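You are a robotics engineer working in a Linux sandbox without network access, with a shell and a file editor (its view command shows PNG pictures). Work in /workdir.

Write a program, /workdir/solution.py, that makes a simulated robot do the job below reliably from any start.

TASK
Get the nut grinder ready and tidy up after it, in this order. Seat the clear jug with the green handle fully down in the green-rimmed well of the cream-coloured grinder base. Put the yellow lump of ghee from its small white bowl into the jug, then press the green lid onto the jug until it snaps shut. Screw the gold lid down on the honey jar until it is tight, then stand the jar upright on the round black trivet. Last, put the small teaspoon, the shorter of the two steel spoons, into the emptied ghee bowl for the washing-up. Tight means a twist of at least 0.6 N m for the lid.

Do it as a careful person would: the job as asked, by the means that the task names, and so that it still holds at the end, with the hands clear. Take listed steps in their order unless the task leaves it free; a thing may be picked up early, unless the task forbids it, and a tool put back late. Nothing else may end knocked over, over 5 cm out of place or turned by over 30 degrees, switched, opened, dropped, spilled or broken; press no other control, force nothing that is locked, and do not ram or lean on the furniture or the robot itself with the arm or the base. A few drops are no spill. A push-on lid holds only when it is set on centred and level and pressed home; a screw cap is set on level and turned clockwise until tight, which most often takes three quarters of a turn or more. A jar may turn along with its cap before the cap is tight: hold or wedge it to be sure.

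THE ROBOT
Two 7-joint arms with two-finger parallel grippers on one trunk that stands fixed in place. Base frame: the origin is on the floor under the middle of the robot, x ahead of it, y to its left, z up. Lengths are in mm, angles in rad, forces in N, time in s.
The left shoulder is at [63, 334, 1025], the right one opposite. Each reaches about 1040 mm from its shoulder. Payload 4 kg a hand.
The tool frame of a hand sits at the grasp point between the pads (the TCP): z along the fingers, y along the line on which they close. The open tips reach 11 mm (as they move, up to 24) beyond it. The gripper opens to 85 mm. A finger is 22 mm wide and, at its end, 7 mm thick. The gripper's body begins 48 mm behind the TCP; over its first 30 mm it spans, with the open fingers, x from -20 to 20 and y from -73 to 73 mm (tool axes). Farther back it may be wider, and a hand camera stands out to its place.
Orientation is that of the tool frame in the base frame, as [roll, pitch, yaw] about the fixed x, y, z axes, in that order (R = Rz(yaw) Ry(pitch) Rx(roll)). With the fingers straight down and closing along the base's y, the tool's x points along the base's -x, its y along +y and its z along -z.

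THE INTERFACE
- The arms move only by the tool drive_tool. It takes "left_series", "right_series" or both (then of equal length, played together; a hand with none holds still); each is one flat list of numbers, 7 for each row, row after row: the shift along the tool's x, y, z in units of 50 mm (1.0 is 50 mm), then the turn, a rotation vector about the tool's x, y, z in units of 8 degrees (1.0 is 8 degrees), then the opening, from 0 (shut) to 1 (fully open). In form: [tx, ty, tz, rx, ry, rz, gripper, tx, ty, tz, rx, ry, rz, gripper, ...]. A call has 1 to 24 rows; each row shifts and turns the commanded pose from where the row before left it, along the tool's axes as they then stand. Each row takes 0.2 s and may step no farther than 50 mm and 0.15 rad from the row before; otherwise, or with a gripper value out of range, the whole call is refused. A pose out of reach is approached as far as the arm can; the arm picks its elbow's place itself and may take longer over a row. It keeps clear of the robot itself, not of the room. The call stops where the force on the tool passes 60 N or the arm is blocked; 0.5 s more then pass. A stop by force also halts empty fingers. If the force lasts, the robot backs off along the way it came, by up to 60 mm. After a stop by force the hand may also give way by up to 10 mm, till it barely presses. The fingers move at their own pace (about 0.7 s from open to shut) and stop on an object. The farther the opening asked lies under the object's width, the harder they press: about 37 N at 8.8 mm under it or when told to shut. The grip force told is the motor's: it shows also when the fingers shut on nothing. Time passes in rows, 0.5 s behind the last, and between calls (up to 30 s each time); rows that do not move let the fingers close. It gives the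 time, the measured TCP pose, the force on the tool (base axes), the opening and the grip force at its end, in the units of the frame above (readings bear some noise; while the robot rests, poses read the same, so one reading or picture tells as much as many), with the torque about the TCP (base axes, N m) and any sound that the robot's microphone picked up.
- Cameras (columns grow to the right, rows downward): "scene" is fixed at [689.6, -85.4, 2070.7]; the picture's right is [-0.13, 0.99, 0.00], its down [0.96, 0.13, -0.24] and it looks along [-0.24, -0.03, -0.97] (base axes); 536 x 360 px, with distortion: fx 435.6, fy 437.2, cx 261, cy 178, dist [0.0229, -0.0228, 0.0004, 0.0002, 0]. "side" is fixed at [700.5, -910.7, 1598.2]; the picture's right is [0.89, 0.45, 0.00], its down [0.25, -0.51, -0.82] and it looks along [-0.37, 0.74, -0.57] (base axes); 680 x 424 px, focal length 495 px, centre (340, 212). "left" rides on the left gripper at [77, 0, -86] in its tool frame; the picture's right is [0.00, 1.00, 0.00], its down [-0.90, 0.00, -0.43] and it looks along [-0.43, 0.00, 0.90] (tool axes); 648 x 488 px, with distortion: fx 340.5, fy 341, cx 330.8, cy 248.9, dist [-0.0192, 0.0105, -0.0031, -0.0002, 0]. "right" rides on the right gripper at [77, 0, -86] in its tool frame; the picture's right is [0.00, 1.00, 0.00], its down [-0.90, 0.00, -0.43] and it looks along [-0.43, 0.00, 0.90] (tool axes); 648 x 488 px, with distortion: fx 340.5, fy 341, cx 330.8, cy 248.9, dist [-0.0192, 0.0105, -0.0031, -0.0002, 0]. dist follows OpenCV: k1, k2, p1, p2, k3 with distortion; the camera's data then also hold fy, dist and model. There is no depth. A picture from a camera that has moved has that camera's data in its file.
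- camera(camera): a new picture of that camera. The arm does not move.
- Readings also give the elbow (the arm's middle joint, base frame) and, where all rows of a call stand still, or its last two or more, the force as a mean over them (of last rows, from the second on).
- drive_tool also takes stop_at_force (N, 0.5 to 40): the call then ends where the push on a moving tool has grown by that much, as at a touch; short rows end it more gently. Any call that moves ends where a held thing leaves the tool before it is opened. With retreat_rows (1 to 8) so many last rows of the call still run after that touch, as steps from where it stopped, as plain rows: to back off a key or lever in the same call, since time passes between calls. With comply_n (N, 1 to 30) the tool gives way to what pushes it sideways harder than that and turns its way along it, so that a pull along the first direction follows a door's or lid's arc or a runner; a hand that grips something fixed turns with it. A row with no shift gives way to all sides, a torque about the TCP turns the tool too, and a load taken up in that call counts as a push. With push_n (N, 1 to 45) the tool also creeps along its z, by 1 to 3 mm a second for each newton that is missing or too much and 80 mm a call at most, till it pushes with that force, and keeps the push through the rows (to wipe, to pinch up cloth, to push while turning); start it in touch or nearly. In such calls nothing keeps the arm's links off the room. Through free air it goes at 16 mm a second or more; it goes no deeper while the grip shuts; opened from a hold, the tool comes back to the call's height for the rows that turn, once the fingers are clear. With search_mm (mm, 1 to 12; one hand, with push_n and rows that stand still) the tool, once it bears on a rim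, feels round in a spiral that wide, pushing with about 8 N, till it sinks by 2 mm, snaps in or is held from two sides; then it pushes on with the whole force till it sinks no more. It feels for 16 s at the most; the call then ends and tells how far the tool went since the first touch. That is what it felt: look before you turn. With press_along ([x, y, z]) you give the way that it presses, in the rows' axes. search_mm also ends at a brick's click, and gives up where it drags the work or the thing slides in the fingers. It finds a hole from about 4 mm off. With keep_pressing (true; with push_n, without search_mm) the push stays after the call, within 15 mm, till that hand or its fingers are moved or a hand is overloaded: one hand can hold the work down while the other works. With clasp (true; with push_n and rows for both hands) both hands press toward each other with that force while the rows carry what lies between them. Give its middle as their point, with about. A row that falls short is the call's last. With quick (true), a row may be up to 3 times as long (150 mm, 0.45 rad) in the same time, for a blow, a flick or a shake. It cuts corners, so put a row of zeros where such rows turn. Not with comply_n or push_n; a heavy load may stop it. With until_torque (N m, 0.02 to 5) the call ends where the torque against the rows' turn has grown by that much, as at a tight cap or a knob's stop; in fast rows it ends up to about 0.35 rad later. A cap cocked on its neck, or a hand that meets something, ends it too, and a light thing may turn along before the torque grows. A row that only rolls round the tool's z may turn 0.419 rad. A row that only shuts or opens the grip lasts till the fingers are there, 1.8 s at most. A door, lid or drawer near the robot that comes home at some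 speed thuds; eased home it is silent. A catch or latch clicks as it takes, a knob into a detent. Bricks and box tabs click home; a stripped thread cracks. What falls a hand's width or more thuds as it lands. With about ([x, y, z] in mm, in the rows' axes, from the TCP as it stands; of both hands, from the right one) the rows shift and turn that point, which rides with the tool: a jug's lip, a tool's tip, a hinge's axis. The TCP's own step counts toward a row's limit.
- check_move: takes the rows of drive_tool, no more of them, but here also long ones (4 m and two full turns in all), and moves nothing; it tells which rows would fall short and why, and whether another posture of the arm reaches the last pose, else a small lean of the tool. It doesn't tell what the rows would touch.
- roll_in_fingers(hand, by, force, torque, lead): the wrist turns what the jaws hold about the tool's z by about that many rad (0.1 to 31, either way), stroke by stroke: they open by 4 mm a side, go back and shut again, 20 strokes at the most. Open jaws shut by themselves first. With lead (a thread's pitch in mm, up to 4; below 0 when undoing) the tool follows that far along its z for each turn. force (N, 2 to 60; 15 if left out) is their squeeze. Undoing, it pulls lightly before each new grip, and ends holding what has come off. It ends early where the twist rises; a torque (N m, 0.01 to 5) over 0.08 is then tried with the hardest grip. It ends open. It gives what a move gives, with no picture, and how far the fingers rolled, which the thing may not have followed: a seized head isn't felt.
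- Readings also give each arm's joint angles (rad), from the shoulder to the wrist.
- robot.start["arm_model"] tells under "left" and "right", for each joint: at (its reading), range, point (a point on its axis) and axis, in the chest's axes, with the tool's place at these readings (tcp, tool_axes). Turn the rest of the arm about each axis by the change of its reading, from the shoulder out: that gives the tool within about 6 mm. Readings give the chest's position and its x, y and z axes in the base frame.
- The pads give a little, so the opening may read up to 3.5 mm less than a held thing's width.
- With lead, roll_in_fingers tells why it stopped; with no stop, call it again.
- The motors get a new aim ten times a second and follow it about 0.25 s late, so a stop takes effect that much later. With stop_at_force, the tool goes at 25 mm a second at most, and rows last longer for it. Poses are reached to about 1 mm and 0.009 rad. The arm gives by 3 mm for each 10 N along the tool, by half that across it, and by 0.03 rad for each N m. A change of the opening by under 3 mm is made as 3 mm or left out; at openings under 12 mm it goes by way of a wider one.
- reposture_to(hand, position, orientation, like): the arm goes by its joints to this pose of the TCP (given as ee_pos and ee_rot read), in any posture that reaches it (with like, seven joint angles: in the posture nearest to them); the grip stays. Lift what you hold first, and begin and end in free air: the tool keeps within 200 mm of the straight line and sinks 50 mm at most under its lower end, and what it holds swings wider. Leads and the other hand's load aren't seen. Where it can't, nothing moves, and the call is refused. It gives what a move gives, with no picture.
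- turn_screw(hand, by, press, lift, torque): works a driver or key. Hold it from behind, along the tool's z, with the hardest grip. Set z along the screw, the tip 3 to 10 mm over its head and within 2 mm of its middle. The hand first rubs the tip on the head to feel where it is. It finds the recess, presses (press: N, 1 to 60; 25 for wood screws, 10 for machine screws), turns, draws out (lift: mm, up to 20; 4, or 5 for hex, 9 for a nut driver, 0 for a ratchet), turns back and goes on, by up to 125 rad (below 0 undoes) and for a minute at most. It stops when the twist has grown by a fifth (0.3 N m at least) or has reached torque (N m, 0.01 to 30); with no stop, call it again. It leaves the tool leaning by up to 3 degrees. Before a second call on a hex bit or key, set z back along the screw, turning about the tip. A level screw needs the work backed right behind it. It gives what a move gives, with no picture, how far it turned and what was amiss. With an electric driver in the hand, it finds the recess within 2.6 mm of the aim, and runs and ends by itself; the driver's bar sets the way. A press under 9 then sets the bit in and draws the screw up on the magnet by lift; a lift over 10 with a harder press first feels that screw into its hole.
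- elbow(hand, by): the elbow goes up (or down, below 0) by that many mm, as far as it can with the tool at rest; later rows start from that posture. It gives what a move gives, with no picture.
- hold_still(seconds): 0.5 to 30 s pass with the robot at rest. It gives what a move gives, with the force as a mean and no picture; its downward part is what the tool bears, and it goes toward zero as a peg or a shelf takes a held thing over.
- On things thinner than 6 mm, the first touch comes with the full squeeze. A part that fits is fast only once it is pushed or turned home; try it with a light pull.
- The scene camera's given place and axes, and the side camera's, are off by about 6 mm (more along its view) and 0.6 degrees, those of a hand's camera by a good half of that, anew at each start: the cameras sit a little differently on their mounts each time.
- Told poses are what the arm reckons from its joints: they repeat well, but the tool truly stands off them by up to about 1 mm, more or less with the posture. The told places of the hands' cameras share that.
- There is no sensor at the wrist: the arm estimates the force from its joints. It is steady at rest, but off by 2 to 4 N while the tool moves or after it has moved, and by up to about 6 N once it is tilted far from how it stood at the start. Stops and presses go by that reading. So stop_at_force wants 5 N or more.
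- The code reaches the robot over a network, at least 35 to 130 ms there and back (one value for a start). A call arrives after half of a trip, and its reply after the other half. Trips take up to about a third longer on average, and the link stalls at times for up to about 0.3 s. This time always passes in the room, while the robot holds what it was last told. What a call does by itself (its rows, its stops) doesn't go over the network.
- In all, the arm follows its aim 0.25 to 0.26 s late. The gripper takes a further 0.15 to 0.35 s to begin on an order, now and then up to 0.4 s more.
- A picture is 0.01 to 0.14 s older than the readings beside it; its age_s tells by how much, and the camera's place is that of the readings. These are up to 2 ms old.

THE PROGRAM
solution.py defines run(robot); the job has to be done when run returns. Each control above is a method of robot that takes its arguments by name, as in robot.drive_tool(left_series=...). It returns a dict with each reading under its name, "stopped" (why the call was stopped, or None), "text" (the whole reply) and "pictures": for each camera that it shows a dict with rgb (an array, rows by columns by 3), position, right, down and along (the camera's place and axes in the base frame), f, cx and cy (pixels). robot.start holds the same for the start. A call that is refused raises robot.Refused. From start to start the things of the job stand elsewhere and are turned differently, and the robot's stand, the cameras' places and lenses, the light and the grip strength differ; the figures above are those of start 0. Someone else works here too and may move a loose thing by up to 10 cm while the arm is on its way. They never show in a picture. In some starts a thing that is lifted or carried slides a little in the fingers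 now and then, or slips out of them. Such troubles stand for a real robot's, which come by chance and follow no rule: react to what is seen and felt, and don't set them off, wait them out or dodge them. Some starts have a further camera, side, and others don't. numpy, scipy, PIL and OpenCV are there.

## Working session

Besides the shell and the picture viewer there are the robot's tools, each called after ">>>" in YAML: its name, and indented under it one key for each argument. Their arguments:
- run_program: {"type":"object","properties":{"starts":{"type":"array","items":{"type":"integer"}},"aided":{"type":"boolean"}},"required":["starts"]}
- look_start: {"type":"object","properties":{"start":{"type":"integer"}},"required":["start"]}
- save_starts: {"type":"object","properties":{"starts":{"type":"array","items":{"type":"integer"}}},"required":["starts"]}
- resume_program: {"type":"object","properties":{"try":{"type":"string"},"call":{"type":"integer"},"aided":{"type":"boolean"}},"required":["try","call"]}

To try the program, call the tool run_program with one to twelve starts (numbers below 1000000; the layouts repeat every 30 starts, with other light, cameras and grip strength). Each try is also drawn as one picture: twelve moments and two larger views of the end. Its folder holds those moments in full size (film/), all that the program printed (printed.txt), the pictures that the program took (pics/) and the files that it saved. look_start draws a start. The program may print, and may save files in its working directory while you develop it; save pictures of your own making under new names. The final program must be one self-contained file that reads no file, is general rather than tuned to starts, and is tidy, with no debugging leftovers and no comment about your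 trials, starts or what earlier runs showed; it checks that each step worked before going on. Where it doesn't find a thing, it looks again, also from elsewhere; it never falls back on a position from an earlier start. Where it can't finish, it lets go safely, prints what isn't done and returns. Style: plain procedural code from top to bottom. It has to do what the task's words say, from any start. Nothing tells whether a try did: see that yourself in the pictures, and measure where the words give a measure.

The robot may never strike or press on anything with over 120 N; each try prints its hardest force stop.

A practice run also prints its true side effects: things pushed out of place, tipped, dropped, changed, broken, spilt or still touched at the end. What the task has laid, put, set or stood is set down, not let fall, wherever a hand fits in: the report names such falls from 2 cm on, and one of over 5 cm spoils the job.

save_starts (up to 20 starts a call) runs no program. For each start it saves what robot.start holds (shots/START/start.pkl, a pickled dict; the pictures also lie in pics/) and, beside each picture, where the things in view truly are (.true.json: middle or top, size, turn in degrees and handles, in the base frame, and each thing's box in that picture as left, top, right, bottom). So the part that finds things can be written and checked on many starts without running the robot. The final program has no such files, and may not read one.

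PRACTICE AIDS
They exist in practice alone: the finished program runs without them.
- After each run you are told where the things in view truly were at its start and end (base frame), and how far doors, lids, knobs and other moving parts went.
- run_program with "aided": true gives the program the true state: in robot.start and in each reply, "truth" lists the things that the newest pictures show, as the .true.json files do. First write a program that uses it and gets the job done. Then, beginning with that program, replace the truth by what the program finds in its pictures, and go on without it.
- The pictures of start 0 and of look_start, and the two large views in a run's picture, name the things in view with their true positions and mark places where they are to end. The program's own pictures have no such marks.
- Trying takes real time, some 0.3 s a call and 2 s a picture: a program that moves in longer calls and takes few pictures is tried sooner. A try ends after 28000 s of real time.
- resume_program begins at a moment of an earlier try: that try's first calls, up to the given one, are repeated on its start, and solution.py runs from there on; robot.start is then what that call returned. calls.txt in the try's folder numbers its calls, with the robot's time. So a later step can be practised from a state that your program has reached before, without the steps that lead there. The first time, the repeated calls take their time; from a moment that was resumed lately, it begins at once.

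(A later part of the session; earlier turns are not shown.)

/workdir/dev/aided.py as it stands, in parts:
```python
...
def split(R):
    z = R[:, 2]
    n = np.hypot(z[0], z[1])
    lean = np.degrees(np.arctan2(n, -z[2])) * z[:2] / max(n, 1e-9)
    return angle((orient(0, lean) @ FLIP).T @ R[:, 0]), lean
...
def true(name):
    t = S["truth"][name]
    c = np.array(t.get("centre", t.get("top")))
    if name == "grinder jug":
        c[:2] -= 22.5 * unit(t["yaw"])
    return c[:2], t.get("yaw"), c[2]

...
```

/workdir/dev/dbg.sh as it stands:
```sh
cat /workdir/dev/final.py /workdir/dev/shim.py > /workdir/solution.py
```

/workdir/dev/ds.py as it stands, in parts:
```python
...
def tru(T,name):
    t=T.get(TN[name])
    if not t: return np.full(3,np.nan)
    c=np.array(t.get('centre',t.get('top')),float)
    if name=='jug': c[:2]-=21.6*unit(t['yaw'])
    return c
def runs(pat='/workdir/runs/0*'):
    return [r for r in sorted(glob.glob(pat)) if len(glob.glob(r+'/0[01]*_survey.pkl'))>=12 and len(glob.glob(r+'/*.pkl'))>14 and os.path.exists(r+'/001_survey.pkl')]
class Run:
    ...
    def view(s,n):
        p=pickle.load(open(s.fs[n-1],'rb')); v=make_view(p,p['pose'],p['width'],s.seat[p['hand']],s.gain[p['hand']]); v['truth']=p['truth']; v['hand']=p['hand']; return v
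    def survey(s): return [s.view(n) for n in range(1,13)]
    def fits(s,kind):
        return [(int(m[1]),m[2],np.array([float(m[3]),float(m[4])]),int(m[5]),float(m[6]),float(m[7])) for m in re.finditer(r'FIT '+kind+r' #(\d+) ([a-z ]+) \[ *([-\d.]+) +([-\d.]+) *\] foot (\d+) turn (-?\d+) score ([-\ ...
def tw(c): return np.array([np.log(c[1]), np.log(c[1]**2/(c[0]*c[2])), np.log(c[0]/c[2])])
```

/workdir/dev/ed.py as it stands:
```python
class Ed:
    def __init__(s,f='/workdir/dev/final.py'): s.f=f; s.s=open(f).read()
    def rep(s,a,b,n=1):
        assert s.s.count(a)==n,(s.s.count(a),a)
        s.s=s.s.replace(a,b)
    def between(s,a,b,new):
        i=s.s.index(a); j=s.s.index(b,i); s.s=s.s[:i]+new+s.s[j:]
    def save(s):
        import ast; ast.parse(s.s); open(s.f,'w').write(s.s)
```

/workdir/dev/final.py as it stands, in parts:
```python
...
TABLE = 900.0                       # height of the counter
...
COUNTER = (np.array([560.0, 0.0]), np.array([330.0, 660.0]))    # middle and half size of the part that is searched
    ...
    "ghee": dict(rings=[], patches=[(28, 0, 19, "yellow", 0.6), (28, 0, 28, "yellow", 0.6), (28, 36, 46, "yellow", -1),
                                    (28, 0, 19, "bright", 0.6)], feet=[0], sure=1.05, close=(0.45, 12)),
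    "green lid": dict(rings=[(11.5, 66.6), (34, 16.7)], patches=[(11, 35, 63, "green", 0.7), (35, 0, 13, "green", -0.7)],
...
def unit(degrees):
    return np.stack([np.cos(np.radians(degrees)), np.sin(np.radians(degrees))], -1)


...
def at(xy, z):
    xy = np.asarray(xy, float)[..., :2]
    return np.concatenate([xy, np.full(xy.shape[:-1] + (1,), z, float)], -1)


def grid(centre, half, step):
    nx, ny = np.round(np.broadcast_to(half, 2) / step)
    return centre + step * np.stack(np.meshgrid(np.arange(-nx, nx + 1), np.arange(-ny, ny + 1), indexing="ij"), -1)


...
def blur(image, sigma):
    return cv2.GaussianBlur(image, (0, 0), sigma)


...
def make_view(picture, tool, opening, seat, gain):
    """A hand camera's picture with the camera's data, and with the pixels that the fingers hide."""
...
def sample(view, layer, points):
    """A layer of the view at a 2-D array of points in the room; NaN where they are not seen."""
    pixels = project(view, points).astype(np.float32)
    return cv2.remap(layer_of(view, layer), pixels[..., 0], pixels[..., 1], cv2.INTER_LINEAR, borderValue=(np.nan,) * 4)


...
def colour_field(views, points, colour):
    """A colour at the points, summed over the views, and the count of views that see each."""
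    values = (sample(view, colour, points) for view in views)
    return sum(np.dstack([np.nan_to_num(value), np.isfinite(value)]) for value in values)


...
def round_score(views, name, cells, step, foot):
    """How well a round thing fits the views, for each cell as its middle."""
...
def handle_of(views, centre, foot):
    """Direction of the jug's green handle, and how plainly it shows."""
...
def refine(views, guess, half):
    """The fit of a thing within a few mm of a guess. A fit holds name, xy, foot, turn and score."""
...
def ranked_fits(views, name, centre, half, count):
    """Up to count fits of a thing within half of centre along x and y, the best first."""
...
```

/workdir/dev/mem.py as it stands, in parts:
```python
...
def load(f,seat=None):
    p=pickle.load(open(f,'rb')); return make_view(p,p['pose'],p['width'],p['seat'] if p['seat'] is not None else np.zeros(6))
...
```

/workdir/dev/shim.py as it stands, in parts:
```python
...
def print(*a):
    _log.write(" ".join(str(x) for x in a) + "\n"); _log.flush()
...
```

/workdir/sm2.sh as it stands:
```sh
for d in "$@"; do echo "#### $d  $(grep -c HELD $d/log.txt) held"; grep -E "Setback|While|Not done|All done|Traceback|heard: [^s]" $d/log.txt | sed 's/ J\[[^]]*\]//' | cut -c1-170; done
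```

View /tmp/v.png

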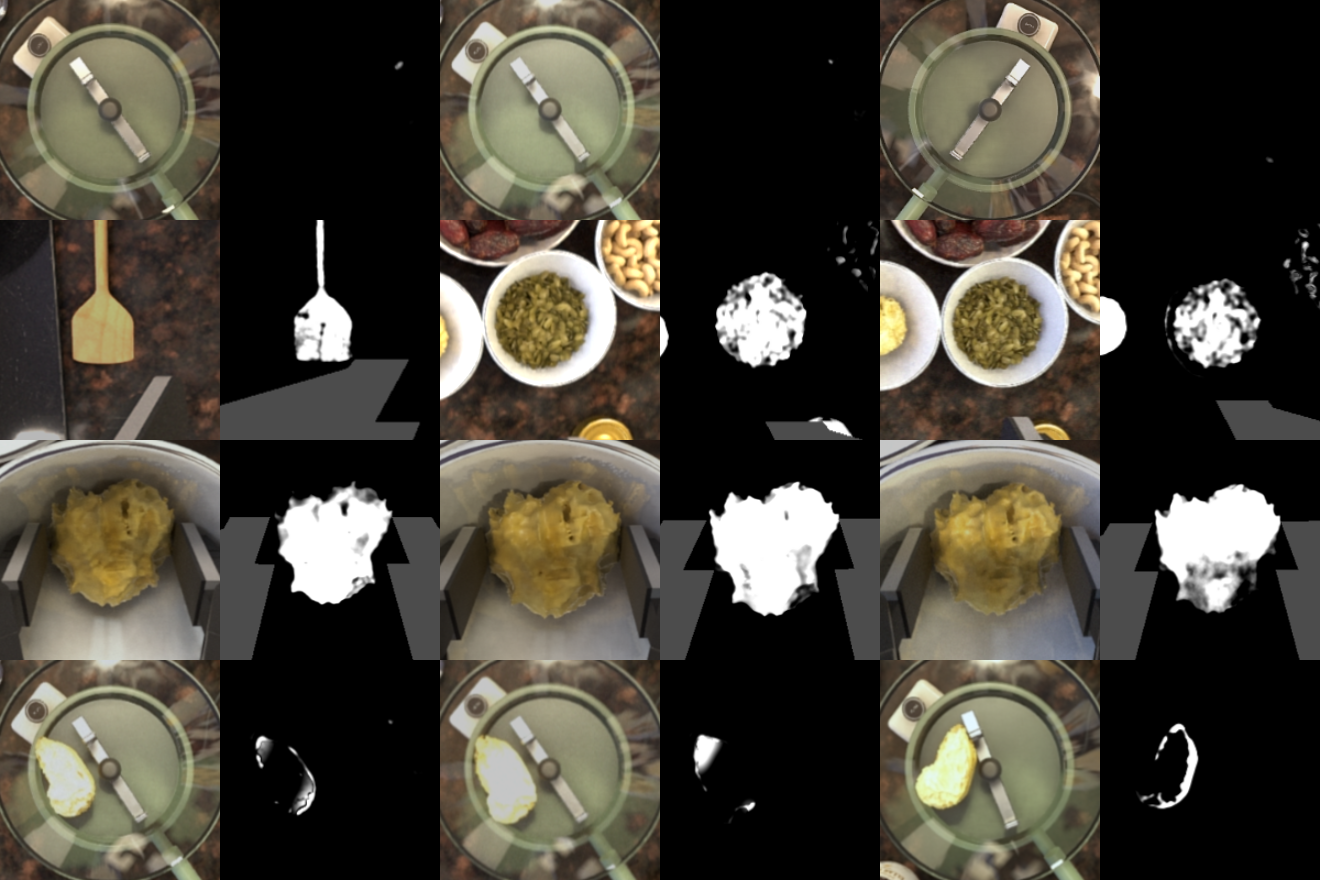

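```bash
cd /workdir/dev; cat > ed10.py <<'E'
from ed import Ed
e=Ed()
e.rep('''def handle_of(views, centre, foot):
    """Direction of the jug's green handle, and how plainly it shows."""
    points = at(centre + unit(np.arange(360))[:, None] * np.arange(68, 92, 2)[:, None], TABLE + foot + 93)
    green, seen = colour_field(views, points, "green").sum(1).T
    bar = sum(np.roll(green / np.maximum(seen, 6), k) for k in range(-3, 4)) / 7
''','''def handle_of(views, centre, height, colour):
    """Direction of a handle that stands out from a place, and how plainly it shows."""
    points = at(centre + unit(np.arange(360))[:, None] * np.arange(68, 92, 2)[:, None], TABLE + height)
    coloured, seen = colour_field(views, points, colour).sum(1).T
    bar = sum(np.roll(coloured / np.maximum(seen, 6), k) for k in range(-3, 4)) / 7
''')
e.rep('''turn, plain = handle_of(views, xy, foot)''','''turn, plain = handle_of(views, xy, foot + 93, "green")''')
e.rep('''0.5 * handle_of(views, xy, foot)[1]''','''0.5 * handle_of(views, xy, foot + 93, "green")[1]''')
e.rep('''    """Whether a fit of the ghee is in truth the gold lid, or one of the teaspoon the long spoon."""
    if fit["name"] == "ghee":
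        return refine(views, {**fit, "name": "gold lid"}, 8)["score"] > 1.1
''','''    """Whether a fit of the ghee is in truth the gold lid or a wooden tool, or one of the teaspoon the long spoon."""
    if fit["name"] == "ghee":
        return (refine(views, {**fit, "name": "gold lid"}, 8)["score"] > 1.1
                or handle_of(views, fit["xy"], 28, "yellow")[1] > 0.45)
''')
e.rep('close=(0.45, 12)','close=(0.8, 12)')
e.rep('IN_WELL + 30) > 250','IN_WELL + 30) > 50')
e.save()
E
python ed10.py; cat > c11.py <<'E'
from ds import *
A=[];B=[];G=[]
for d in runs():
    r=Run(d)
    for n,name,xy,foot,turn,old in r.fits('look'):
        if name=='ghee' and n<110:
            v=r.view(n); g=tru(v['truth'],'ghee')[:2]
            if norm(g-xy)<15: A.append(handle_of([v],xy,28,'yellow')[1]); G.append(refine([v],{'name':'gold lid','xy':xy,'foot':0,'turn':0},8)['score'])
            if d.endswith('143'):
                print([(f['xy'].round(),round(float(f['score']),2),handle_of([v],f['xy'],28,'yellow')[1]) for f in ranked_fits([v],'ghee',xy,200,4)])
                cells=grid(xy,200,2.0); sc=round_score([v],'ghee',cells,2.0,0); sc[norm(cells-g,axis=-1)<150]=0; p=cells.reshape(-1,2)[sc.argmax()]; print(p,sc.max(),handle_of([v],p,28,'yellow'))
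                V=r.survey(); print([(f['xy'].round(),round(float(f['score']),2),handle_of(V,f['xy'],28,'yellow')[1]) for f in ranked_fits(V,'ghee',*COUNTER,6)])
print(np.sort(A)[-5:],np.sort(G)[-5:])
E
python c11.py
```

```text
[(array([588., 334.]), 1.66, np.float32(0.44886285)), (array([633., 130.]), 0.97, np.float32(0.18072939)), (array([590., 217.]), 0.74, np.float32(0.14477952))]
[530.7 528.3] 1.6269471853514055 (4.0, np.float32(0.6902045))
[(array([585., 335.]), 1.66, np.float32(0.32963142)), (array([525., 533.]), 1.24, np.float32(0.26452345)), (array([639., 126.]), 0.8, np.float32(0.23032606)), (array([590., 217.]), 0.71, np.float32(0.20715198)), (array([876., 324.]), 0.6, np.float32(0.0))]
[0.39 0.39 0.4  0.41 0.43] [0.78 0.79 0.79 0.8  0.8 ]
```

```bash
cd /workdir/dev; cat > ed11.py <<'E'
from ed import Ed
e=Ed()
e.rep('''def handle_of(views, centre, height, colour):
    """Direction of a handle that stands out from a place, and how plainly it shows."""
    points = at(centre + unit(np.arange(360))[:, None] * np.arange(68, 92, 2)[:, None], TABLE + height)
''','''def handle_of(views, centre, radius, height, colour):
    """Direction of a handle that stands out beyond a radius round a place, and how plainly it shows."""
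    points = at(centre + unit(np.arange(360))[:, None] * (radius + np.arange(0, 24, 2))[:, None], TABLE + height)
''')
e.rep('''xy, foot + 93, "green")''','''xy, 68, foot + 93, "green")''',2)
e.rep('''fit["xy"], 28, "yellow")[1] > 0.45''','''fit["xy"], 48, 28, "yellow")[1] > 0.45''')
e.save()
E
python ed11.py; sed -i "s/,28,'yellow'/,48,28,'yellow'/g" c11.py; python c11.py
```

```text
[(array([588., 334.]), 1.66, np.float32(0.17425159)), (array([633., 130.]), 0.97, np.float32(0.15766612)), (array([590., 217.]), 0.74, np.float32(0.04598847))]
[530.7 528.3] 1.6269471853514055 (6.0, np.float32(0.7824496))
[(array([585., 335.]), 1.66, np.float32(0.11936771)), (array([525., 533.]), 1.24, np.float32(0.24859351)), (array([639., 126.]), 0.8, np.float32(0.06744226)), (array([590., 217.]), 0.71, np.float32(0.04384674)), (array([876., 324.]), 0.6, np.float32(0.0))]
[0.01 0.01 0.04 0.07 0.17] [0.78 0.79 0.79 0.8  0.8 ]
```

```bash
cd /workdir/dev; sed -i 's/feet=\[0\], sure=1.05, close/feet=[0], sure=1.15, close/' final.py; grep -h "AREA streaked" ../runs/0*/log.txt | awk '{print $3}' | sort -n | uniq -c | awk '{printf "%s(%s) ",$2,$1}'; echo; cat > c12.py <<'E'
from ds import *
import json
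rows=[]
for d in sorted(glob.glob('/workdir/shots/*'),key=lambda d:int(d.split('/')[-1])):
    s=int(d.split('/')[-1]); st=pickle.load(open(d+'/start.pkl','rb'))
    if s<200: continue
    T={t['name']:t for t in json.load(open(d+'/pics/000_scene.true.json'))['things']}; w=np.array(T['grinder well']['top'][:2])
    r=[s]
    for hand in ('left','right'):
        tool=(np.array(st[hand+'_ee_pos'],float),Rotation.from_euler('xyz',st[hand+'_ee_rot']).as_matrix())
        v=make_view(st['pictures'][hand],tool,85,np.zeros(6),np.ones(3))
        pts=at(grid(w+[60,100],np.array([140,600]),3.0),TABLE)
        c=np.exp(sample(v,'log',pts).reshape(-1,3))-12; c=c[np.isfinite(c[:,0])]; c=c[c.max(1)<np.percentile(c.max(1),30)*1.7]
        g=v['rgb'].astype(np.float32)[...,1]; fing=g[400:470,20:90]
        noise=np.median(abs(g-blur(g,1.0))[v['hidden']])
        gr=lambda a:np.percentile(np.hypot(*np.gradient(a)),99.7)
        r+=[*tw(np.median(c,0)),noise,gr(blur(g,0.5))/gr(blur(g,2.5))]
    rows.append(r)
A=np.array(rows); Z=(A[:,1:]-np.median(A[:,1:],0))/A[:,1:].std(0)
names=[h+n for h in 'LR' for n in ('bright','tint','warm','noise','sharp')]
for i,n in enumerate(names):
    o=np.argsort(Z[:,i]); print(n,'low',[(int(A[k,0]),round(A[k,i+1],2).item()) for k in o[:3]],'high',[(int(A[k,0]),round(A[k,i+1],2).item()) for k in o[-3:]])
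o=np.argsort(-(Z**2).sum(1)); print(A[o[:20],0].astype(int))
E
python c12.py; sh dbg.sh
```

```text
0(33) 3(1) 454(1) 527(1) 589(1) 602(1) 607(1) 625(1) 635(1) 647(1) 649(1) 654(1) 670(1) 684(1) 696(1) 708(1) 719(1) 731(1) 743(1) 765(1) 781(1) 789(1) 804(1) 812(1) 878(1) 
Lbright low [(341, 3.68), (363, 3.72), (353, 3.74)] high [(338, 4.2), (323, 4.25), (302, 4.26)]
Ltint low [(324, -0.11), (339, -0.1), (386, -0.09)] high [(368, 0.05), (336, 0.05), (378, 0.06)]
Lwarm low [(307, 0.2), (387, 0.29), (322, 0.29)] high [(304, 0.54), (318, 0.55), (300, 0.56)]
Lnoise low [(324, 0.68), (362, 0.68), (323, 0.7)] high [(381, 1.86), (331, 1.87), (360, 1.88)]
Lsharp low [(371, 2.07), (385, 2.09), (384, 2.1)] high [(356, 3.33), (301, 3.35), (318, 3.36)]
Rbright low [(312, 3.56), (355, 3.58), (353, 3.6)] high [(316, 4.1), (329, 4.13), (360, 4.15)]
Rtint low [(218, -0.11), (305, -0.11), (307, -0.1)] high [(374, 0.06), (361, 0.07), (304, 0.09)]
Rwarm low [(307, 0.18), (311, 0.27), (314, 0.3)] high [(330, 0.63), (304, 0.66), (343, 0.85)]
Rnoise low [(305, 0.66), (364, 0.66), (342, 0.67)] high [(306, 1.68), (337, 1.71), (318, 1.72)]
Rsharp low [(391, 1.92), (324, 1.93), (364, 1.94)] high [(320, 3.04), (333, 3.07), (230, 3.07)]
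[307 343 324 342 304 318 302 322 363 339 360 383 336 218 305 338 387 378 323 314]
```

>>> run_program:
  starts: [218,229,307,343,324,304,302,363,360,353]
  aided: true

```text
start 218: the program ran to its end; ended at 633 s after 346 calls; force stops 0; side effects: none; picture: runs/044_start218/film.png
truly, at the start (base frame, mm): grinder jug middle [520.0, -328.0, 955.0], turned 90.0 degrees; grinder well top [430.0, -140.0, 973.0], turned 90.0 degrees; ghee lump middle [534.0, 335.0, 919.0]; honey jar middle [305.0, -7.0, 948.0], turned -9.0 degrees; trivet middle [330.0, 432.0, 909.0], turned 95.0 degrees; teaspoon middle [580.0, -180.0, 907.0], turned 90.0 degrees; ghee bowl middle [535.0, 335.0, 925.0], turned 90.0 degrees; lid middle [410.0, 160.0, 907.0], turned 90.0 degrees; nut grinder middle [443.0, -140.0, 944.0], turned 90.0 degrees; nut grinder plug middle [337.0, -330.0, 978.0], turned 90.0 degrees; pumpkin seed bowl middle [540.0, 219.0, 925.0], turned 90.0 degrees; pulse key middle [519.0, -140.0, 931.0], slid to -0.0 (shut 0.0, open 2.0); nut grinder cord middle [372.0, -278.0, 910.0]; cashew bowl middle [596.0, 118.0, 925.0], turned 90.0 degrees; date middle [624.0, 229.0, 947.0], turned 87.0 degrees; date middle [624.0, 207.0, 936.0], turned 113.0 degrees
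truly, at the end (base frame, mm): grinder jug middle [411.0, -133.0, 1029.0], turned 164.0 degrees; grinder well top [430.0, -140.0, 973.0], turned 90.0 degrees; ghee lump middle [443.0, -115.0, 996.0]; honey jar middle [330.0, 431.0, 966.0], turned 8.0 degrees; trivet middle [330.0, 432.0, 909.0], turned 95.0 degrees; teaspoon middle [568.0, 368.0, 944.0], turned -132.0 degrees; ghee bowl middle [536.0, 336.0, 925.0], turned 84.0 degrees; lid middle [330.0, 431.0, 1011.0], turned 82.0 degrees; nut grinder plug middle [337.0, -330.0, 978.0], turned 90.0 degrees; side plate middle [430.0, -550.0, 910.0], turned 90.0 degrees; nut grinder cord middle [372.0, -278.0, 910.0]; grinder lid middle [431.0, -139.0, 1093.0], turned 83.0 degrees; wooden spatula middle [590.0, 545.0, 906.0], turned 178.0 degrees; cardamom bowl middle [636.0, 392.0, 925.0], turned 90.0 degrees; pumpkin seed bowl middle [540.0, 219.0, 925.0], turned 90.0 degrees; date middle [607.0, 263.0, 941.0], turned 90.0 degrees
truly, parts that move: pulse key slides from 0 (shut) to 2 (open) mm: -0 at the start, -0 to -0 on the way, -0 at the end; grinder beater turns from 0 (shut) to 360 (open) degrees: 0 at the start, -4.6 to 6.2 on the way, -4.6 at the end; kitchen scale tare button slides from 0 (shut) to 2 (open) mm: -0 at the start, -0 to -0 on the way, -0 at the end

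start 229: the program ran to its end; ended at 677 s after 361 calls; force stops 0; side effects: none; picture: runs/044_start229/film.png
truly, at the start (base frame, mm): grinder jug middle [570.0, -278.0, 955.0], turned 90.0 degrees; grinder well top [480.0, -90.0, 973.0], turned 90.0 degrees; ghee lump middle [584.0, 385.0, 919.0]; honey jar middle [385.0, 102.0, 948.0], turned 46.0 degrees; trivet middle [381.0, 515.0, 909.0], turned 169.0 degrees; teaspoon middle [630.0, -130.0, 907.0], turned 90.0 degrees; ghee bowl middle [585.0, 385.0, 925.0], turned 90.0 degrees; nut grinder plug middle [387.0, -280.0, 978.0], turned 90.0 degrees; nut grinder middle [493.0, -90.0, 944.0], turned 90.0 degrees; nut grinder cord middle [422.0, -228.0, 910.0]; lid middle [460.0, 210.0, 907.0], turned 90.0 degrees; pulse key middle [569.0, -90.0, 931.0], slid to -0.0 (shut 0.0, open 2.0); pumpkin seed bowl middle [590.0, 269.0, 925.0], turned 90.0 degrees; grinder beater middle [570.0, -298.0, 916.0], turned to 0.0 degrees (shut 0.0, open 360.0); cashew bowl middle [646.0, 168.0, 925.0], turned 90.0 degrees; grinder lid middle [620.0, 30.0, 918.0], turned 90.0 degrees
truly, at the end (base frame, mm): grinder jug middle [459.0, -86.0, 1029.0], turned 166.0 degrees; grinder well top [480.0, -90.0, 973.0], turned 90.0 degrees; ghee lump middle [488.0, -67.0, 1000.0]; honey jar middle [382.0, 515.0, 966.0], turned 62.0 degrees; trivet middle [381.0, 515.0, 909.0], turned 169.0 degrees; teaspoon middle [606.0, 416.0, 941.0], turned -129.0 degrees; ghee bowl middle [585.0, 385.0, 925.0], turned 90.0 degrees; lid middle [382.0, 515.0, 1011.0], turned 91.0 degrees; nut grinder plug middle [387.0, -280.0, 978.0], turned 90.0 degrees; side plate middle [480.0, -500.0, 910.0], turned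 90.0 degrees; nut grinder cord middle [422.0, -228.0, 910.0]; grinder lid middle [480.0, -91.0, 1093.0], turned 87.0 degrees; pumpkin seed bowl middle [590.0, 269.0, 925.0], turned 90.0 degrees; date middle [657.0, 313.0, 941.0], turned 90.0 degrees; wooden spatula middle [640.0, 595.0, 906.0], turned 178.0 degrees; cardamom bowl middle [686.0, 442.0, 925.0], turned 90.0 degrees
truly, parts that move: pulse key slides from 0 (shut) to 2 (open) mm: -0 at the start, -0 to -0 on the way, -0 at the end; grinder beater turns from 0 (shut) to 360 (open) degrees: 0 at the start, 0 to 0.6 on the way, 0.6 at the end; kitchen scale tare button slides from 0 (shut) to 2 (open) mm: -0 at the start, -0 to -0 on the way, -0 at the end

start 307: the program ran to its end; ended at 630 s after 343 calls; force stops 0; side effects: none; picture: runs/044_start307/film.png
truly, at the start (base frame, mm): grinder jug middle [520.0, -328.0, 955.0], turned 90.0 degrees; grinder well top [430.0, -140.0, 973.0], turned 90.0 degrees; ghee lump middle [534.0, 336.0, 919.0]; honey jar middle [295.0, 140.0, 948.0], turned 55.0 degrees; trivet middle [340.0, 335.0, 909.0], turned -37.0 degrees; teaspoon middle [580.0, -180.0, 907.0], turned 90.0 degrees; ghee bowl middle [535.0, 335.0, 925.0], turned 90.0 degrees; nut grinder plug middle [337.0, -330.0, 978.0], turned 90.0 degrees; nut grinder middle [443.0, -140.0, 944.0], turned 90.0 degrees; nut grinder cord middle [372.0, -278.0, 910.0]; lid middle [410.0, 160.0, 907.0], turned 90.0 degrees; pulse key middle [519.0, -140.0, 931.0], slid to -0.0 (shut 0.0, open 2.0); pumpkin seed bowl middle [540.0, 219.0, 925.0], turned 90.0 degrees; grinder beater middle [520.0, -348.0, 916.0], turned to 0.0 degrees (shut 0.0, open 360.0); cashew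 bowl middle [596.0, 118.0, 925.0], turned 90.0 degrees; date middle [624.0, 229.0, 947.0], turned 87.0 degrees
truly, at the end (base frame, mm): grinder jug middle [410.0, -135.0, 1029.0], turned 165.0 degrees; grinder well top [430.0, -140.0, 973.0], turned 90.0 degrees; ghee lump middle [453.0, -118.0, 997.0]; honey jar middle [341.0, 335.0, 966.0], turned 56.0 degrees; trivet middle [340.0, 335.0, 909.0], turned -37.0 degrees; teaspoon middle [557.0, 369.0, 942.0], turned -123.0 degrees; ghee bowl middle [536.0, 334.0, 925.0], turned 92.0 degrees; lid middle [341.0, 335.0, 1011.0], turned 68.0 degrees; nut grinder plug middle [337.0, -330.0, 978.0], turned 90.0 degrees; side plate middle [430.0, -550.0, 910.0], turned 90.0 degrees; nut grinder cord middle [372.0, -278.0, 910.0]; grinder lid middle [431.0, -141.0, 1093.0], turned 86.0 degrees; wooden spatula middle [590.0, 545.0, 906.0], turned 178.0 degrees; cardamom bowl middle [636.0, 392.0, 925.0], turned 90.0 degrees; pumpkin seed bowl middle [540.0, 219.0, 925.0], turned 90.0 degrees; date middle [607.0, 263.0, 941.0], turned 90.0 degrees
truly, parts that move: pulse key slides from 0 (shut) to 2 (open) mm: -0 at the start, -0 to -0 on the way, -0 at the end; grinder beater turns from 0 (shut) to 360 (open) degrees: 0 at the start, -0.5 to 0 on the way, -0.5 at the end; kitchen scale tare button slides from 0 (shut) to 2 (open) mm: -0 at the start, -0 to -0 on the way, -0 at the end

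start 343: the program ran to its end; ended at 614 s after 334 calls; force stops 0; side effects: none; picture: runs/044_start343/film.png
truly, at the start (base frame, mm): grinder jug middle [570.0, -278.0, 955.0], turned 90.0 degrees; grinder well top [480.0, -90.0, 973.0], turned 90.0 degrees; ghee lump middle [584.0, 385.0, 919.0]; honey jar middle [463.0, 92.0, 948.0], turned 14.0 degrees; trivet middle [416.0, 415.0, 909.0], turned 107.0 degrees; teaspoon middle [630.0, -130.0, 907.0], turned 90.0 degrees; ghee bowl middle [585.0, 385.0, 925.0], turned 90.0 degrees; nut grinder plug middle [387.0, -280.0, 978.0], turned 90.0 degrees; nut grinder middle [493.0, -90.0, 944.0], turned 90.0 degrees; nut grinder cord middle [422.0, -228.0, 910.0]; lid middle [460.0, 210.0, 907.0], turned 90.0 degrees; pulse key middle [569.0, -90.0, 931.0], slid to -0.0 (shut 0.0, open 2.0); pumpkin seed bowl middle [590.0, 269.0, 925.0], turned 90.0 degrees; grinder beater middle [570.0, -298.0, 916.0], turned to 0.0 degrees (shut 0.0, open 360.0); cashew bowl middle [646.0, 168.0, 925.0], turned 90.0 degrees; grinder lid middle [620.0, 30.0, 918.0], turned 90.0 degrees
truly, at the end (base frame, mm): grinder jug middle [460.0, -84.0, 1029.0], turned 166.0 degrees; grinder well top [480.0, -90.0, 973.0], turned 90.0 degrees; ghee lump middle [490.0, -65.0, 1001.0]; honey jar middle [416.0, 412.0, 966.0], turned 12.0 degrees; trivet middle [416.0, 415.0, 909.0], turned 107.0 degrees; teaspoon middle [611.0, 421.0, 943.0], turned -126.0 degrees; ghee bowl middle [586.0, 384.0, 925.0], turned 90.0 degrees; lid middle [416.0, 413.0, 1011.0], turned 88.0 degrees; nut grinder plug middle [387.0, -280.0, 978.0], turned 90.0 degrees; side plate middle [480.0, -500.0, 910.0], turned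 90.0 degrees; nut grinder cord middle [422.0, -228.0, 910.0]; grinder lid middle [481.0, -90.0, 1093.0], turned 87.0 degrees; pumpkin seed bowl middle [590.0, 269.0, 925.0], turned 90.0 degrees; wooden spatula middle [640.0, 595.0, 906.0], turned 178.0 degrees; date middle [657.0, 313.0, 941.0], turned 90.0 degrees; cardamom bowl middle [686.0, 442.0, 925.0], turned 90.0 degrees
truly, parts that move: pulse key slides from 0 (shut) to 2 (open) mm: -0 at the start, -0 to -0 on the way, -0 at the end; grinder beater turns from 0 (shut) to 360 (open) degrees: 0 at the start, 0 to 1.5 on the way, 1.5 at the end; kitchen scale tare button slides from 0 (shut) to 2 (open) mm: -0 at the start, -0 to -0 on the way, -0 at the end

start 324: the program ran to its end; ended at 678 s after 372 calls; force stops 0; side effects: none; picture: runs/044_start324/film.png
truly, at the start (base frame, mm): grinder jug middle [520.0, -328.0, 955.0], turned 90.0 degrees; grinder well top [430.0, -140.0, 973.0], turned 90.0 degrees; ghee lump middle [534.0, 335.0, 919.0]; honey jar middle [422.0, 6.0, 948.0], turned -119.0 degrees; trivet middle [353.0, 327.0, 909.0], turned -178.0 degrees; teaspoon middle [580.0, -180.0, 907.0], turned 90.0 degrees; ghee bowl middle [535.0, 335.0, 925.0], turned 90.0 degrees; nut grinder plug middle [337.0, -330.0, 978.0], turned 90.0 degrees; nut grinder middle [443.0, -140.0, 944.0], turned 90.0 degrees; lid middle [410.0, 160.0, 907.0], turned 90.0 degrees; nut grinder cord middle [372.0, -278.0, 910.0]; pulse key middle [519.0, -140.0, 931.0], slid to -0.0 (shut 0.0, open 2.0); pumpkin seed bowl middle [540.0, 219.0, 925.0], turned 90.0 degrees; cashew bowl middle [596.0, 118.0, 925.0], turned 90.0 degrees; grinder lid middle [570.0, -20.0,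 918.0], turned 90.0 degrees; grinder beater middle [520.0, -348.0, 916.0], turned to 0.0 degrees (shut 0.0, open 360.0)
truly, at the end (base frame, mm): grinder jug middle [410.0, -136.0, 1029.0], turned 166.0 degrees; grinder well top [430.0, -140.0, 973.0], turned 90.0 degrees; ghee lump middle [442.0, -120.0, 1003.0]; honey jar middle [354.0, 327.0, 966.0], turned -129.0 degrees; trivet middle [353.0, 327.0, 909.0], turned -178.0 degrees; teaspoon middle [557.0, 372.0, 942.0], turned -123.0 degrees; ghee bowl middle [536.0, 338.0, 925.0], turned 92.0 degrees; lid middle [354.0, 327.0, 1011.0], turned 78.0 degrees; nut grinder plug middle [337.0, -330.0, 978.0], turned 90.0 degrees; side plate middle [430.0, -550.0, 910.0], turned 90.0 degrees; nut grinder cord middle [372.0, -278.0, 910.0]; grinder lid middle [431.0, -141.0, 1093.0], turned 86.0 degrees; wooden spatula middle [590.0, 545.0, 906.0], turned 178.0 degrees; cardamom bowl middle [636.0, 393.0, 925.0], turned 88.0 degrees; pumpkin seed bowl middle [540.0, 219.0, 925.0], turned 90.0 degrees; date middle [607.0, 263.0, 941.0], turned 90.0 degrees
truly, parts that move: pulse key slides from 0 (shut) to 2 (open) mm: -0 at the start, -0 to -0 on the way, -0 at the end; grinder beater turns from 0 (shut) to 360 (open) degrees: 0 at the start, -9.4 to 0.2 on the way, -9.4 at the end; kitchen scale tare button slides from 0 (shut) to 2 (open) mm: -0 at the start, -0 to -0 on the way, -0 at the end

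start 304: the program ran to its end; ended at 682 s after 369 calls; force stops 0; side effects: none; picture: runs/044_start304/film.png
truly, at the start (base frame, mm): grinder jug middle [620.0, -328.0, 955.0], turned 90.0 degrees; grinder well top [530.0, -140.0, 973.0], turned 90.0 degrees; ghee lump middle [634.0, 335.0, 919.0]; honey jar middle [434.0, 63.0, 948.0], turned 62.0 degrees; trivet middle [465.0, 366.0, 909.0], turned 98.0 degrees; teaspoon middle [680.0, -180.0, 907.0], turned 90.0 degrees; ghee bowl middle [635.0, 335.0, 925.0], turned 90.0 degrees; lid middle [510.0, 160.0, 907.0], turned 90.0 degrees; nut grinder plug middle [437.0, -330.0, 978.0], turned 90.0 degrees; side plate middle [530.0, -550.0, 910.0], turned 90.0 degrees; pumpkin seed bowl middle [640.0, 219.0, 925.0], turned 90.0 degrees; nut grinder middle [543.0, -140.0, 944.0], turned 90.0 degrees
truly, at the end (base frame, mm): grinder jug middle [508.0, -135.0, 1029.0], turned 165.0 degrees; grinder well top [530.0, -140.0, 973.0], turned 90.0 degrees; ghee lump middle [534.0, -117.0, 999.0]; honey jar middle [465.0, 366.0, 966.0], turned 73.0 degrees; trivet middle [465.0, 366.0, 909.0], turned 98.0 degrees; teaspoon middle [661.0, 366.0, 941.0], turned -131.0 degrees; ghee bowl middle [638.0, 338.0, 925.0], turned 89.0 degrees; lid middle [465.0, 366.0, 1011.0], turned 114.0 degrees; nut grinder plug middle [437.0, -330.0, 978.0], turned 90.0 degrees; side plate middle [530.0, -550.0, 910.0], turned 90.0 degrees; nut grinder cord middle [472.0, -278.0, 910.0]; grinder lid middle [529.0, -141.0, 1093.0], turned 85.0 degrees; wooden spatula middle [690.0, 545.0, 906.0], turned 178.0 degrees
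truly, parts that move: grinder beater turns from 0 (shut) to 360 (open) degrees: 0 at the start, -7.8 to 4.3 on the way, -7.7 at the end; pulse key slides from 0 (shut) to 2 (open) mm: -0 at the start, -0 to -0 on the way, -0 at the end; kitchen scale tare button slides from 0 (shut) to 2 (open) mm: -0 at the start, -0 to -0 on the way, -0 at the end

start 302: the program ran to its end; ended at 649 s after 350 calls; force stops 0; side effects: none; picture: runs/044_start302/film.png
truly, at the start (base frame, mm): grinder jug middle [520.0, -278.0, 955.0], turned 90.0 degrees; grinder well top [430.0, -90.0, 973.0], turned 90.0 degrees; ghee lump middle [534.0, 385.0, 919.0]; honey jar middle [295.0, 128.0, 948.0], turned 17.0 degrees; trivet middle [328.0, 392.0, 909.0], turned -80.0 degrees; teaspoon middle [580.0, -130.0, 907.0], turned 90.0 degrees; ghee bowl middle [535.0, 385.0, 925.0], turned 90.0 degrees; nut grinder plug middle [337.0, -280.0, 978.0], turned 90.0 degrees; nut grinder middle [443.0, -90.0, 944.0], turned 90.0 degrees; nut grinder cord middle [372.0, -228.0, 910.0]; lid middle [410.0, 210.0, 907.0], turned 90.0 degrees; pulse key middle [519.0, -90.0, 931.0], slid to -0.0 (shut 0.0, open 2.0); pumpkin seed bowl middle [540.0, 269.0, 925.0], turned 90.0 degrees; grinder beater middle [520.0, -298.0, 916.0], turned to 0.0 degrees (shut 0.0, open 360.0); cashew bowl middle [596.0, 168.0, 925.0], turned 90.0 degrees; date middle [624.0, 279.0, 947.0], turned 87.0 degrees
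truly, at the end (base frame, mm): grinder jug middle [410.0, -85.0, 1029.0], turned 166.0 degrees; grinder well top [430.0, -90.0, 973.0], turned 90.0 degrees; ghee lump middle [410.0, -106.0, 1003.0]; honey jar middle [326.0, 389.0, 966.0], turned 14.0 degrees; trivet middle [328.0, 392.0, 909.0], turned -80.0 degrees; teaspoon middle [560.0, 416.0, 942.0], turned -127.0 degrees; ghee bowl middle [536.0, 386.0, 925.0], turned 87.0 degrees; lid middle [326.0, 389.0, 1011.0], turned 61.0 degrees; nut grinder plug middle [337.0, -280.0, 978.0], turned 90.0 degrees; side plate middle [430.0, -500.0, 910.0], turned 90.0 degrees; nut grinder cord middle [372.0, -228.0, 910.0]; pumpkin seed bowl middle [540.0, 269.0, 925.0], turned 90.0 degrees; date middle [607.0, 313.0, 941.0], turned 90.0 degrees; grinder lid middle [431.0, -90.0, 1093.0], turned 88.0 degrees; wooden spatula middle [590.0, 595.0, 906.0], turned 178.0 degrees; cardamom bowl middle [636.0, 442.0, 925.0], turned 90.0 degrees
truly, parts that move: pulse key slides from 0 (shut) to 2 (open) mm: -0 at the start, -0 to -0 on the way, -0 at the end; grinder beater turns from 0 (shut) to 360 (open) degrees: 0 at the start, -4.7 to 0.5 on the way, -4.7 at the end; kitchen scale tare button slides from 0 (shut) to 2 (open) mm: -0 at the start, -0 to -0 on the way, -0 at the end

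start 363: the program ran to its end; ended at 652 s after 338 calls; force stops 0; side effects: none; picture: runs/044_start363/film.png
truly, at the start (base frame, mm): grinder jug middle [491.0, -292.0, 955.0], turned 4.0 degrees; grinder well top [430.0, -90.0, 973.0], turned 90.0 degrees; ghee lump middle [534.0, 385.0, 919.0]; honey jar middle [327.0, 194.0, 948.0], turned -82.0 degrees; trivet middle [365.0, 360.0, 909.0], turned 93.0 degrees; teaspoon middle [580.0, -130.0, 907.0], turned 90.0 degrees; ghee bowl middle [535.0, 385.0, 925.0], turned 90.0 degrees; nut grinder plug middle [337.0, -280.0, 978.0], turned 90.0 degrees; nut grinder middle [443.0, -90.0, 944.0], turned 90.0 degrees; lid middle [410.0, 210.0, 907.0], turned 90.0 degrees; nut grinder cord middle [372.0, -228.0, 910.0]; pulse key middle [519.0, -90.0, 931.0], slid to -0.0 (shut 0.0, open 2.0); grinder beater middle [472.0, -293.0, 916.0], turned to 0.0 degrees (shut 0.0, open 360.0); pumpkin seed bowl middle [540.0, 269.0, 925.0], turned 90.0 degrees; cashew bowl middle [596.0, 168.0, 925.0], turned 90.0 degrees; grinder lid middle [570.0, 30.0, 918.0], turned 90.0 degrees
truly, at the end (base frame, mm): grinder jug middle [410.0, -84.0, 1029.0], turned 165.0 degrees; grinder well top [430.0, -90.0, 973.0], turned 90.0 degrees; ghee lump middle [415.0, -70.0, 1006.0]; honey jar middle [365.0, 358.0, 966.0], turned -82.0 degrees; trivet middle [365.0, 360.0, 909.0], turned 93.0 degrees; teaspoon middle [560.0, 415.0, 941.0], turned -127.0 degrees; ghee bowl middle [536.0, 385.0, 925.0], turned 86.0 degrees; lid middle [365.0, 358.0, 1011.0], turned 97.0 degrees; nut grinder plug middle [337.0, -280.0, 978.0], turned 90.0 degrees; side plate middle [430.0, -500.0, 910.0], turned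 90.0 degrees; nut grinder cord middle [372.0, -228.0, 910.0]; pumpkin seed bowl middle [540.0, 269.0, 925.0], turned 90.0 degrees; date middle [607.0, 313.0, 941.0], turned 90.0 degrees; grinder lid middle [431.0, -89.0, 1093.0], turned 88.0 degrees; wooden spatula middle [590.0, 595.0, 906.0], turned 178.0 degrees; cardamom bowl middle [636.0, 442.0, 925.0], turned 90.0 degrees
truly, parts that move: pulse key slides from 0 (shut) to 2 (open) mm: -0 at the start, -0 to -0 on the way, -0 at the end; grinder beater turns from 0 (shut) to 360 (open) degrees: 0 at the start, -0.2 to 9.4 on the way, 9.4 at the end; kitchen scale tare button slides from 0 (shut) to 2 (open) mm: -0 at the start, -0 to -0 on the way, -0 at the end

start 360: the program ran to its end; ended at 706 s after 387 calls; force stops 0; side effects: none; picture: runs/044_start360/film.png
truly, at the start (base frame, mm): grinder jug middle [570.0, -378.0, 955.0], turned 90.0 degrees; grinder well top [480.0, -190.0, 973.0], turned 90.0 degrees; ghee lump middle [584.0, 285.0, 919.0]; honey jar middle [486.0, -28.0, 948.0], turned 128.0 degrees; trivet middle [400.0, 341.0, 909.0], turned -114.0 degrees; teaspoon middle [630.0, -230.0, 907.0], turned 90.0 degrees; ghee bowl middle [585.0, 285.0, 925.0], turned 90.0 degrees; lid middle [460.0, 110.0, 907.0], turned 90.0 degrees; nut grinder plug middle [387.0, -380.0, 978.0], turned 90.0 degrees; side plate middle [480.0, -600.0, 910.0], turned 90.0 degrees; pumpkin seed bowl middle [590.0, 169.0, 925.0], turned 90.0 degrees; cashew bowl middle [646.0, 68.0, 925.0], turned 90.0 degrees; date middle [674.0, 179.0, 947.0], turned 87.0 degrees; date middle [657.0, 213.0, 941.0], turned 90.0 degrees; nut grinder middle [493.0, -190.0, 944.0], turned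 90.0 degrees; date middle [674.0, 157.0, 936.0], turned 113.0 degrees
truly, at the end (base frame, mm): grinder jug middle [458.0, -184.0, 1029.0], turned 166.0 degrees; grinder well top [480.0, -190.0, 973.0], turned 90.0 degrees; ghee lump middle [490.0, -168.0, 1002.0]; honey jar middle [400.0, 340.0, 966.0], turned 115.0 degrees; trivet middle [400.0, 341.0, 909.0], turned -114.0 degrees; teaspoon middle [607.0, 319.0, 942.0], turned -123.0 degrees; ghee bowl middle [586.0, 286.0, 925.0], turned 99.0 degrees; lid middle [400.0, 340.0, 1011.0], turned 102.0 degrees; nut grinder plug middle [387.0, -380.0, 978.0], turned 90.0 degrees; grinder lid middle [479.0, -190.0, 1093.0], turned 83.0 degrees; nut grinder cord middle [422.0, -328.0, 910.0]; side plate middle [480.0, -600.0, 910.0], turned 90.0 degrees; grinder beater middle [477.0, -189.0, 990.0], turned to -4.4 degrees (shut 0.0, open 360.0); nut grinder middle [493.0, -190.0, 944.0], turned 90.0 degrees; wooden spatula middle [640.0, 495.0, 906.0], turned 178.0 degrees; pulse key middle [569.0, -190.0, 931.0], slid to -0.0 (shut 0.0, open 2.0)
truly, parts that move: grinder beater turns from 0 (shut) to 360 (open) degrees: 0 at the start, -4.4 to 0.5 on the way, -4.4 at the end; pulse key slides from 0 (shut) to 2 (open) mm: -0 at the start, -0 to -0 on the way, -0 at the end; kitchen scale tare button slides from 0 (shut) to 2 (open) mm: -0 at the start, -0 to -0 on the way, -0 at the end

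start 353: the program ran to its end; ended at 633 s after 339 calls; force stops 0; side effects: none; picture: runs/044_start353/film.png
truly, at the start (base frame, mm): grinder jug middle [570.0, -328.0, 955.0], turned 90.0 degrees; grinder well top [480.0, -140.0, 973.0], turned 90.0 degrees; ghee lump middle [584.0, 335.0, 919.0]; honey jar middle [354.0, 78.0, 948.0], turned -70.0 degrees; trivet middle [382.0, 304.0, 909.0], turned 76.0 degrees; teaspoon middle [630.0, -180.0, 907.0], turned 90.0 degrees; ghee bowl middle [585.0, 335.0, 925.0], turned 90.0 degrees; lid middle [460.0, 160.0, 907.0], turned 90.0 degrees; side plate middle [480.0, -550.0, 910.0], turned 90.0 degrees; nut grinder plug middle [387.0, -330.0, 978.0], turned 90.0 degrees; pumpkin seed bowl middle [590.0, 219.0, 925.0], turned 90.0 degrees; cashew bowl middle [646.0, 118.0, 925.0], turned 90.0 degrees; date middle [657.0, 263.0, 941.0], turned 90.0 degrees; nut grinder middle [493.0, -140.0, 944.0], turned 90.0 degrees; date middle [674.0, 229.0, 947.0], turned 87.0 degrees; date middle [674.0, 207.0, 936.0], turned 113.0 degrees
truly, at the end (base frame, mm): grinder jug middle [458.0, -135.0, 1029.0], turned 164.0 degrees; grinder well top [480.0, -140.0, 973.0], turned 90.0 degrees; honey jar middle [381.0, 305.0, 966.0], turned -72.0 degrees; trivet middle [382.0, 304.0, 909.0], turned 76.0 degrees; teaspoon middle [610.0, 365.0, 942.0], turned -129.0 degrees; ghee bowl middle [586.0, 334.0, 925.0], turned 90.0 degrees; lid middle [381.0, 305.0, 1011.0], turned 77.0 degrees; nut grinder plug middle [387.0, -330.0, 978.0], turned 90.0 degrees; side plate middle [480.0, -550.0, 910.0], turned 90.0 degrees; nut grinder cord middle [422.0, -278.0, 910.0]; grinder lid middle [479.0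, -141.0, 1093.0], turned 85.0 degrees; wooden spatula middle [640.0, 545.0, 906.0], turned 178.0 degrees; nut grinder middle [493.0, -140.0, 944.0], turned 90.0 degrees; pumpkin seed bowl middle [590.0, 219.0, 925.0], turned 90.0 degrees; cardamom bowl middle [686.0, 392.0, 925.0], turned 90.0 degrees; date middle [657.0, 263.0, 941.0], turned 90.0 degrees
truly, parts that move: grinder beater turns from 0 (shut) to 360 (open) degrees: 0 at the start, -1.5 to 0 on the way, -1.5 at the end; pulse key slides from 0 (shut) to 2 (open) mm: -0 at the start, -0 to -0 on the way, -0 at the end; kitchen scale tare button slides from 0 (shut) to 2 (open) mm: -0 at the start, -0 to -0 on the way, -0 at the end
```

```bash
cd /workdir; sh sm2.sh runs/039_*; grep -h PLACES runs/039_*/log.txt | awk '{k=$0; sub(/ err.*/,"",k); v=$0; sub(/.*err \[/,"",v); sub(/[],].*/,"",v); a[k]=a[k]" "v} END{for(k in a) print k, a[k]}'
```

```text
#### runs/039_*   heldgrep: runs/039_*/log.txt: No such file or directory
grep: runs/039_*/log.txt: No such file or directory
grep: runs/039_*/log.txt: No such file or directory
```

```bash
cd /workdir; ls runs | cut -c1-3 | uniq -c | tr '\n' ' '; echo; sh sm2.sh runs/044_*; grep -h PLACES runs/044_*/log.txt | awk '{k=$0; sub(/ err.*/,"",k); v=$0; sub(/.*err \[/,"",v); sub(/[],].*/,"",v); a[k]=a[k]" "v} END{for(k in a) print k, a[k]}'; grep -h "AREA yellow" runs/044_*/log.txt | awk '{printf "%s ",$3}'; echo; python - <<'E'
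import pickle,glob
for f in sorted(glob.glob('runs/044_start353/*.pkl'))[-1:]:
    print(pickle.load(open(f,'rb'))['truth']['ghee lump'])
E
```

```text
     10 032      10 035       1 036       1 037      12 038      10 044 
#### runs/044_start218  20 held
All done.
#### runs/044_start229  22 held
Setback while trying to put the teaspoon into the ghee bowl: the teaspoon is no longer where it was
All done.
#### runs/044_start302  17 held
All done.
#### runs/044_start304  18 held
Setback while trying to put the ghee into the jug: stopped in row 5 (left hand): the held thing left the tool; the commanded pose is now the measured one
All done.
#### runs/044_start307  15 held
All done.
#### runs/044_start324  16 held
Setback while trying to put the ghee into the jug: stopped in row 5 (left hand): the held thing left the tool; the commanded pose is now the measured one
All done.
#### runs/044_start343  17 held
All done.
#### runs/044_start353  16 held
All done.
#### runs/044_start360  19 held
Setback while trying to put the teaspoon into the ghee bowl: the teaspoon is no longer where it was
All done.
#### runs/044_start363  14 held
All done.
  PLACES gold lid  1 1 1 0 1 1 0 1 0 0
  PLACES teaspoon  0 2 3 2 1 0 2 2 1 1
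  PLACES ghee  5 4 2 3 211 3 3 4 1 2
  PLACES trivet  1 1 0 1 2 1 1 1 0 1
  PLACES well  1 0 2 0 1 0 1 2 0 0
  PLACES green lid  0 0 2 0 1 0 0 2 0 1
  PLACES jug  0 1 2 1 1 1 1 2 0 1
  PLACES honey  1 0 2 0 1 1 1 3 1 1
0 638 0 134 2 1109 0 0 1849 9 1813 0 0 1844 0 1588 3 2085 0 0 1002 0 1773 
{'name': 'ghee lump', 'centre': [503.0, -123.0, 1003.0], 'corners': [[478.0, -120.0, 998.0], [505.0, -147.0, 1022.0], [528.0, -134.0, 1005.0], [503.0, -97.0, 998.0]], 'top_z': 1029.0}
```

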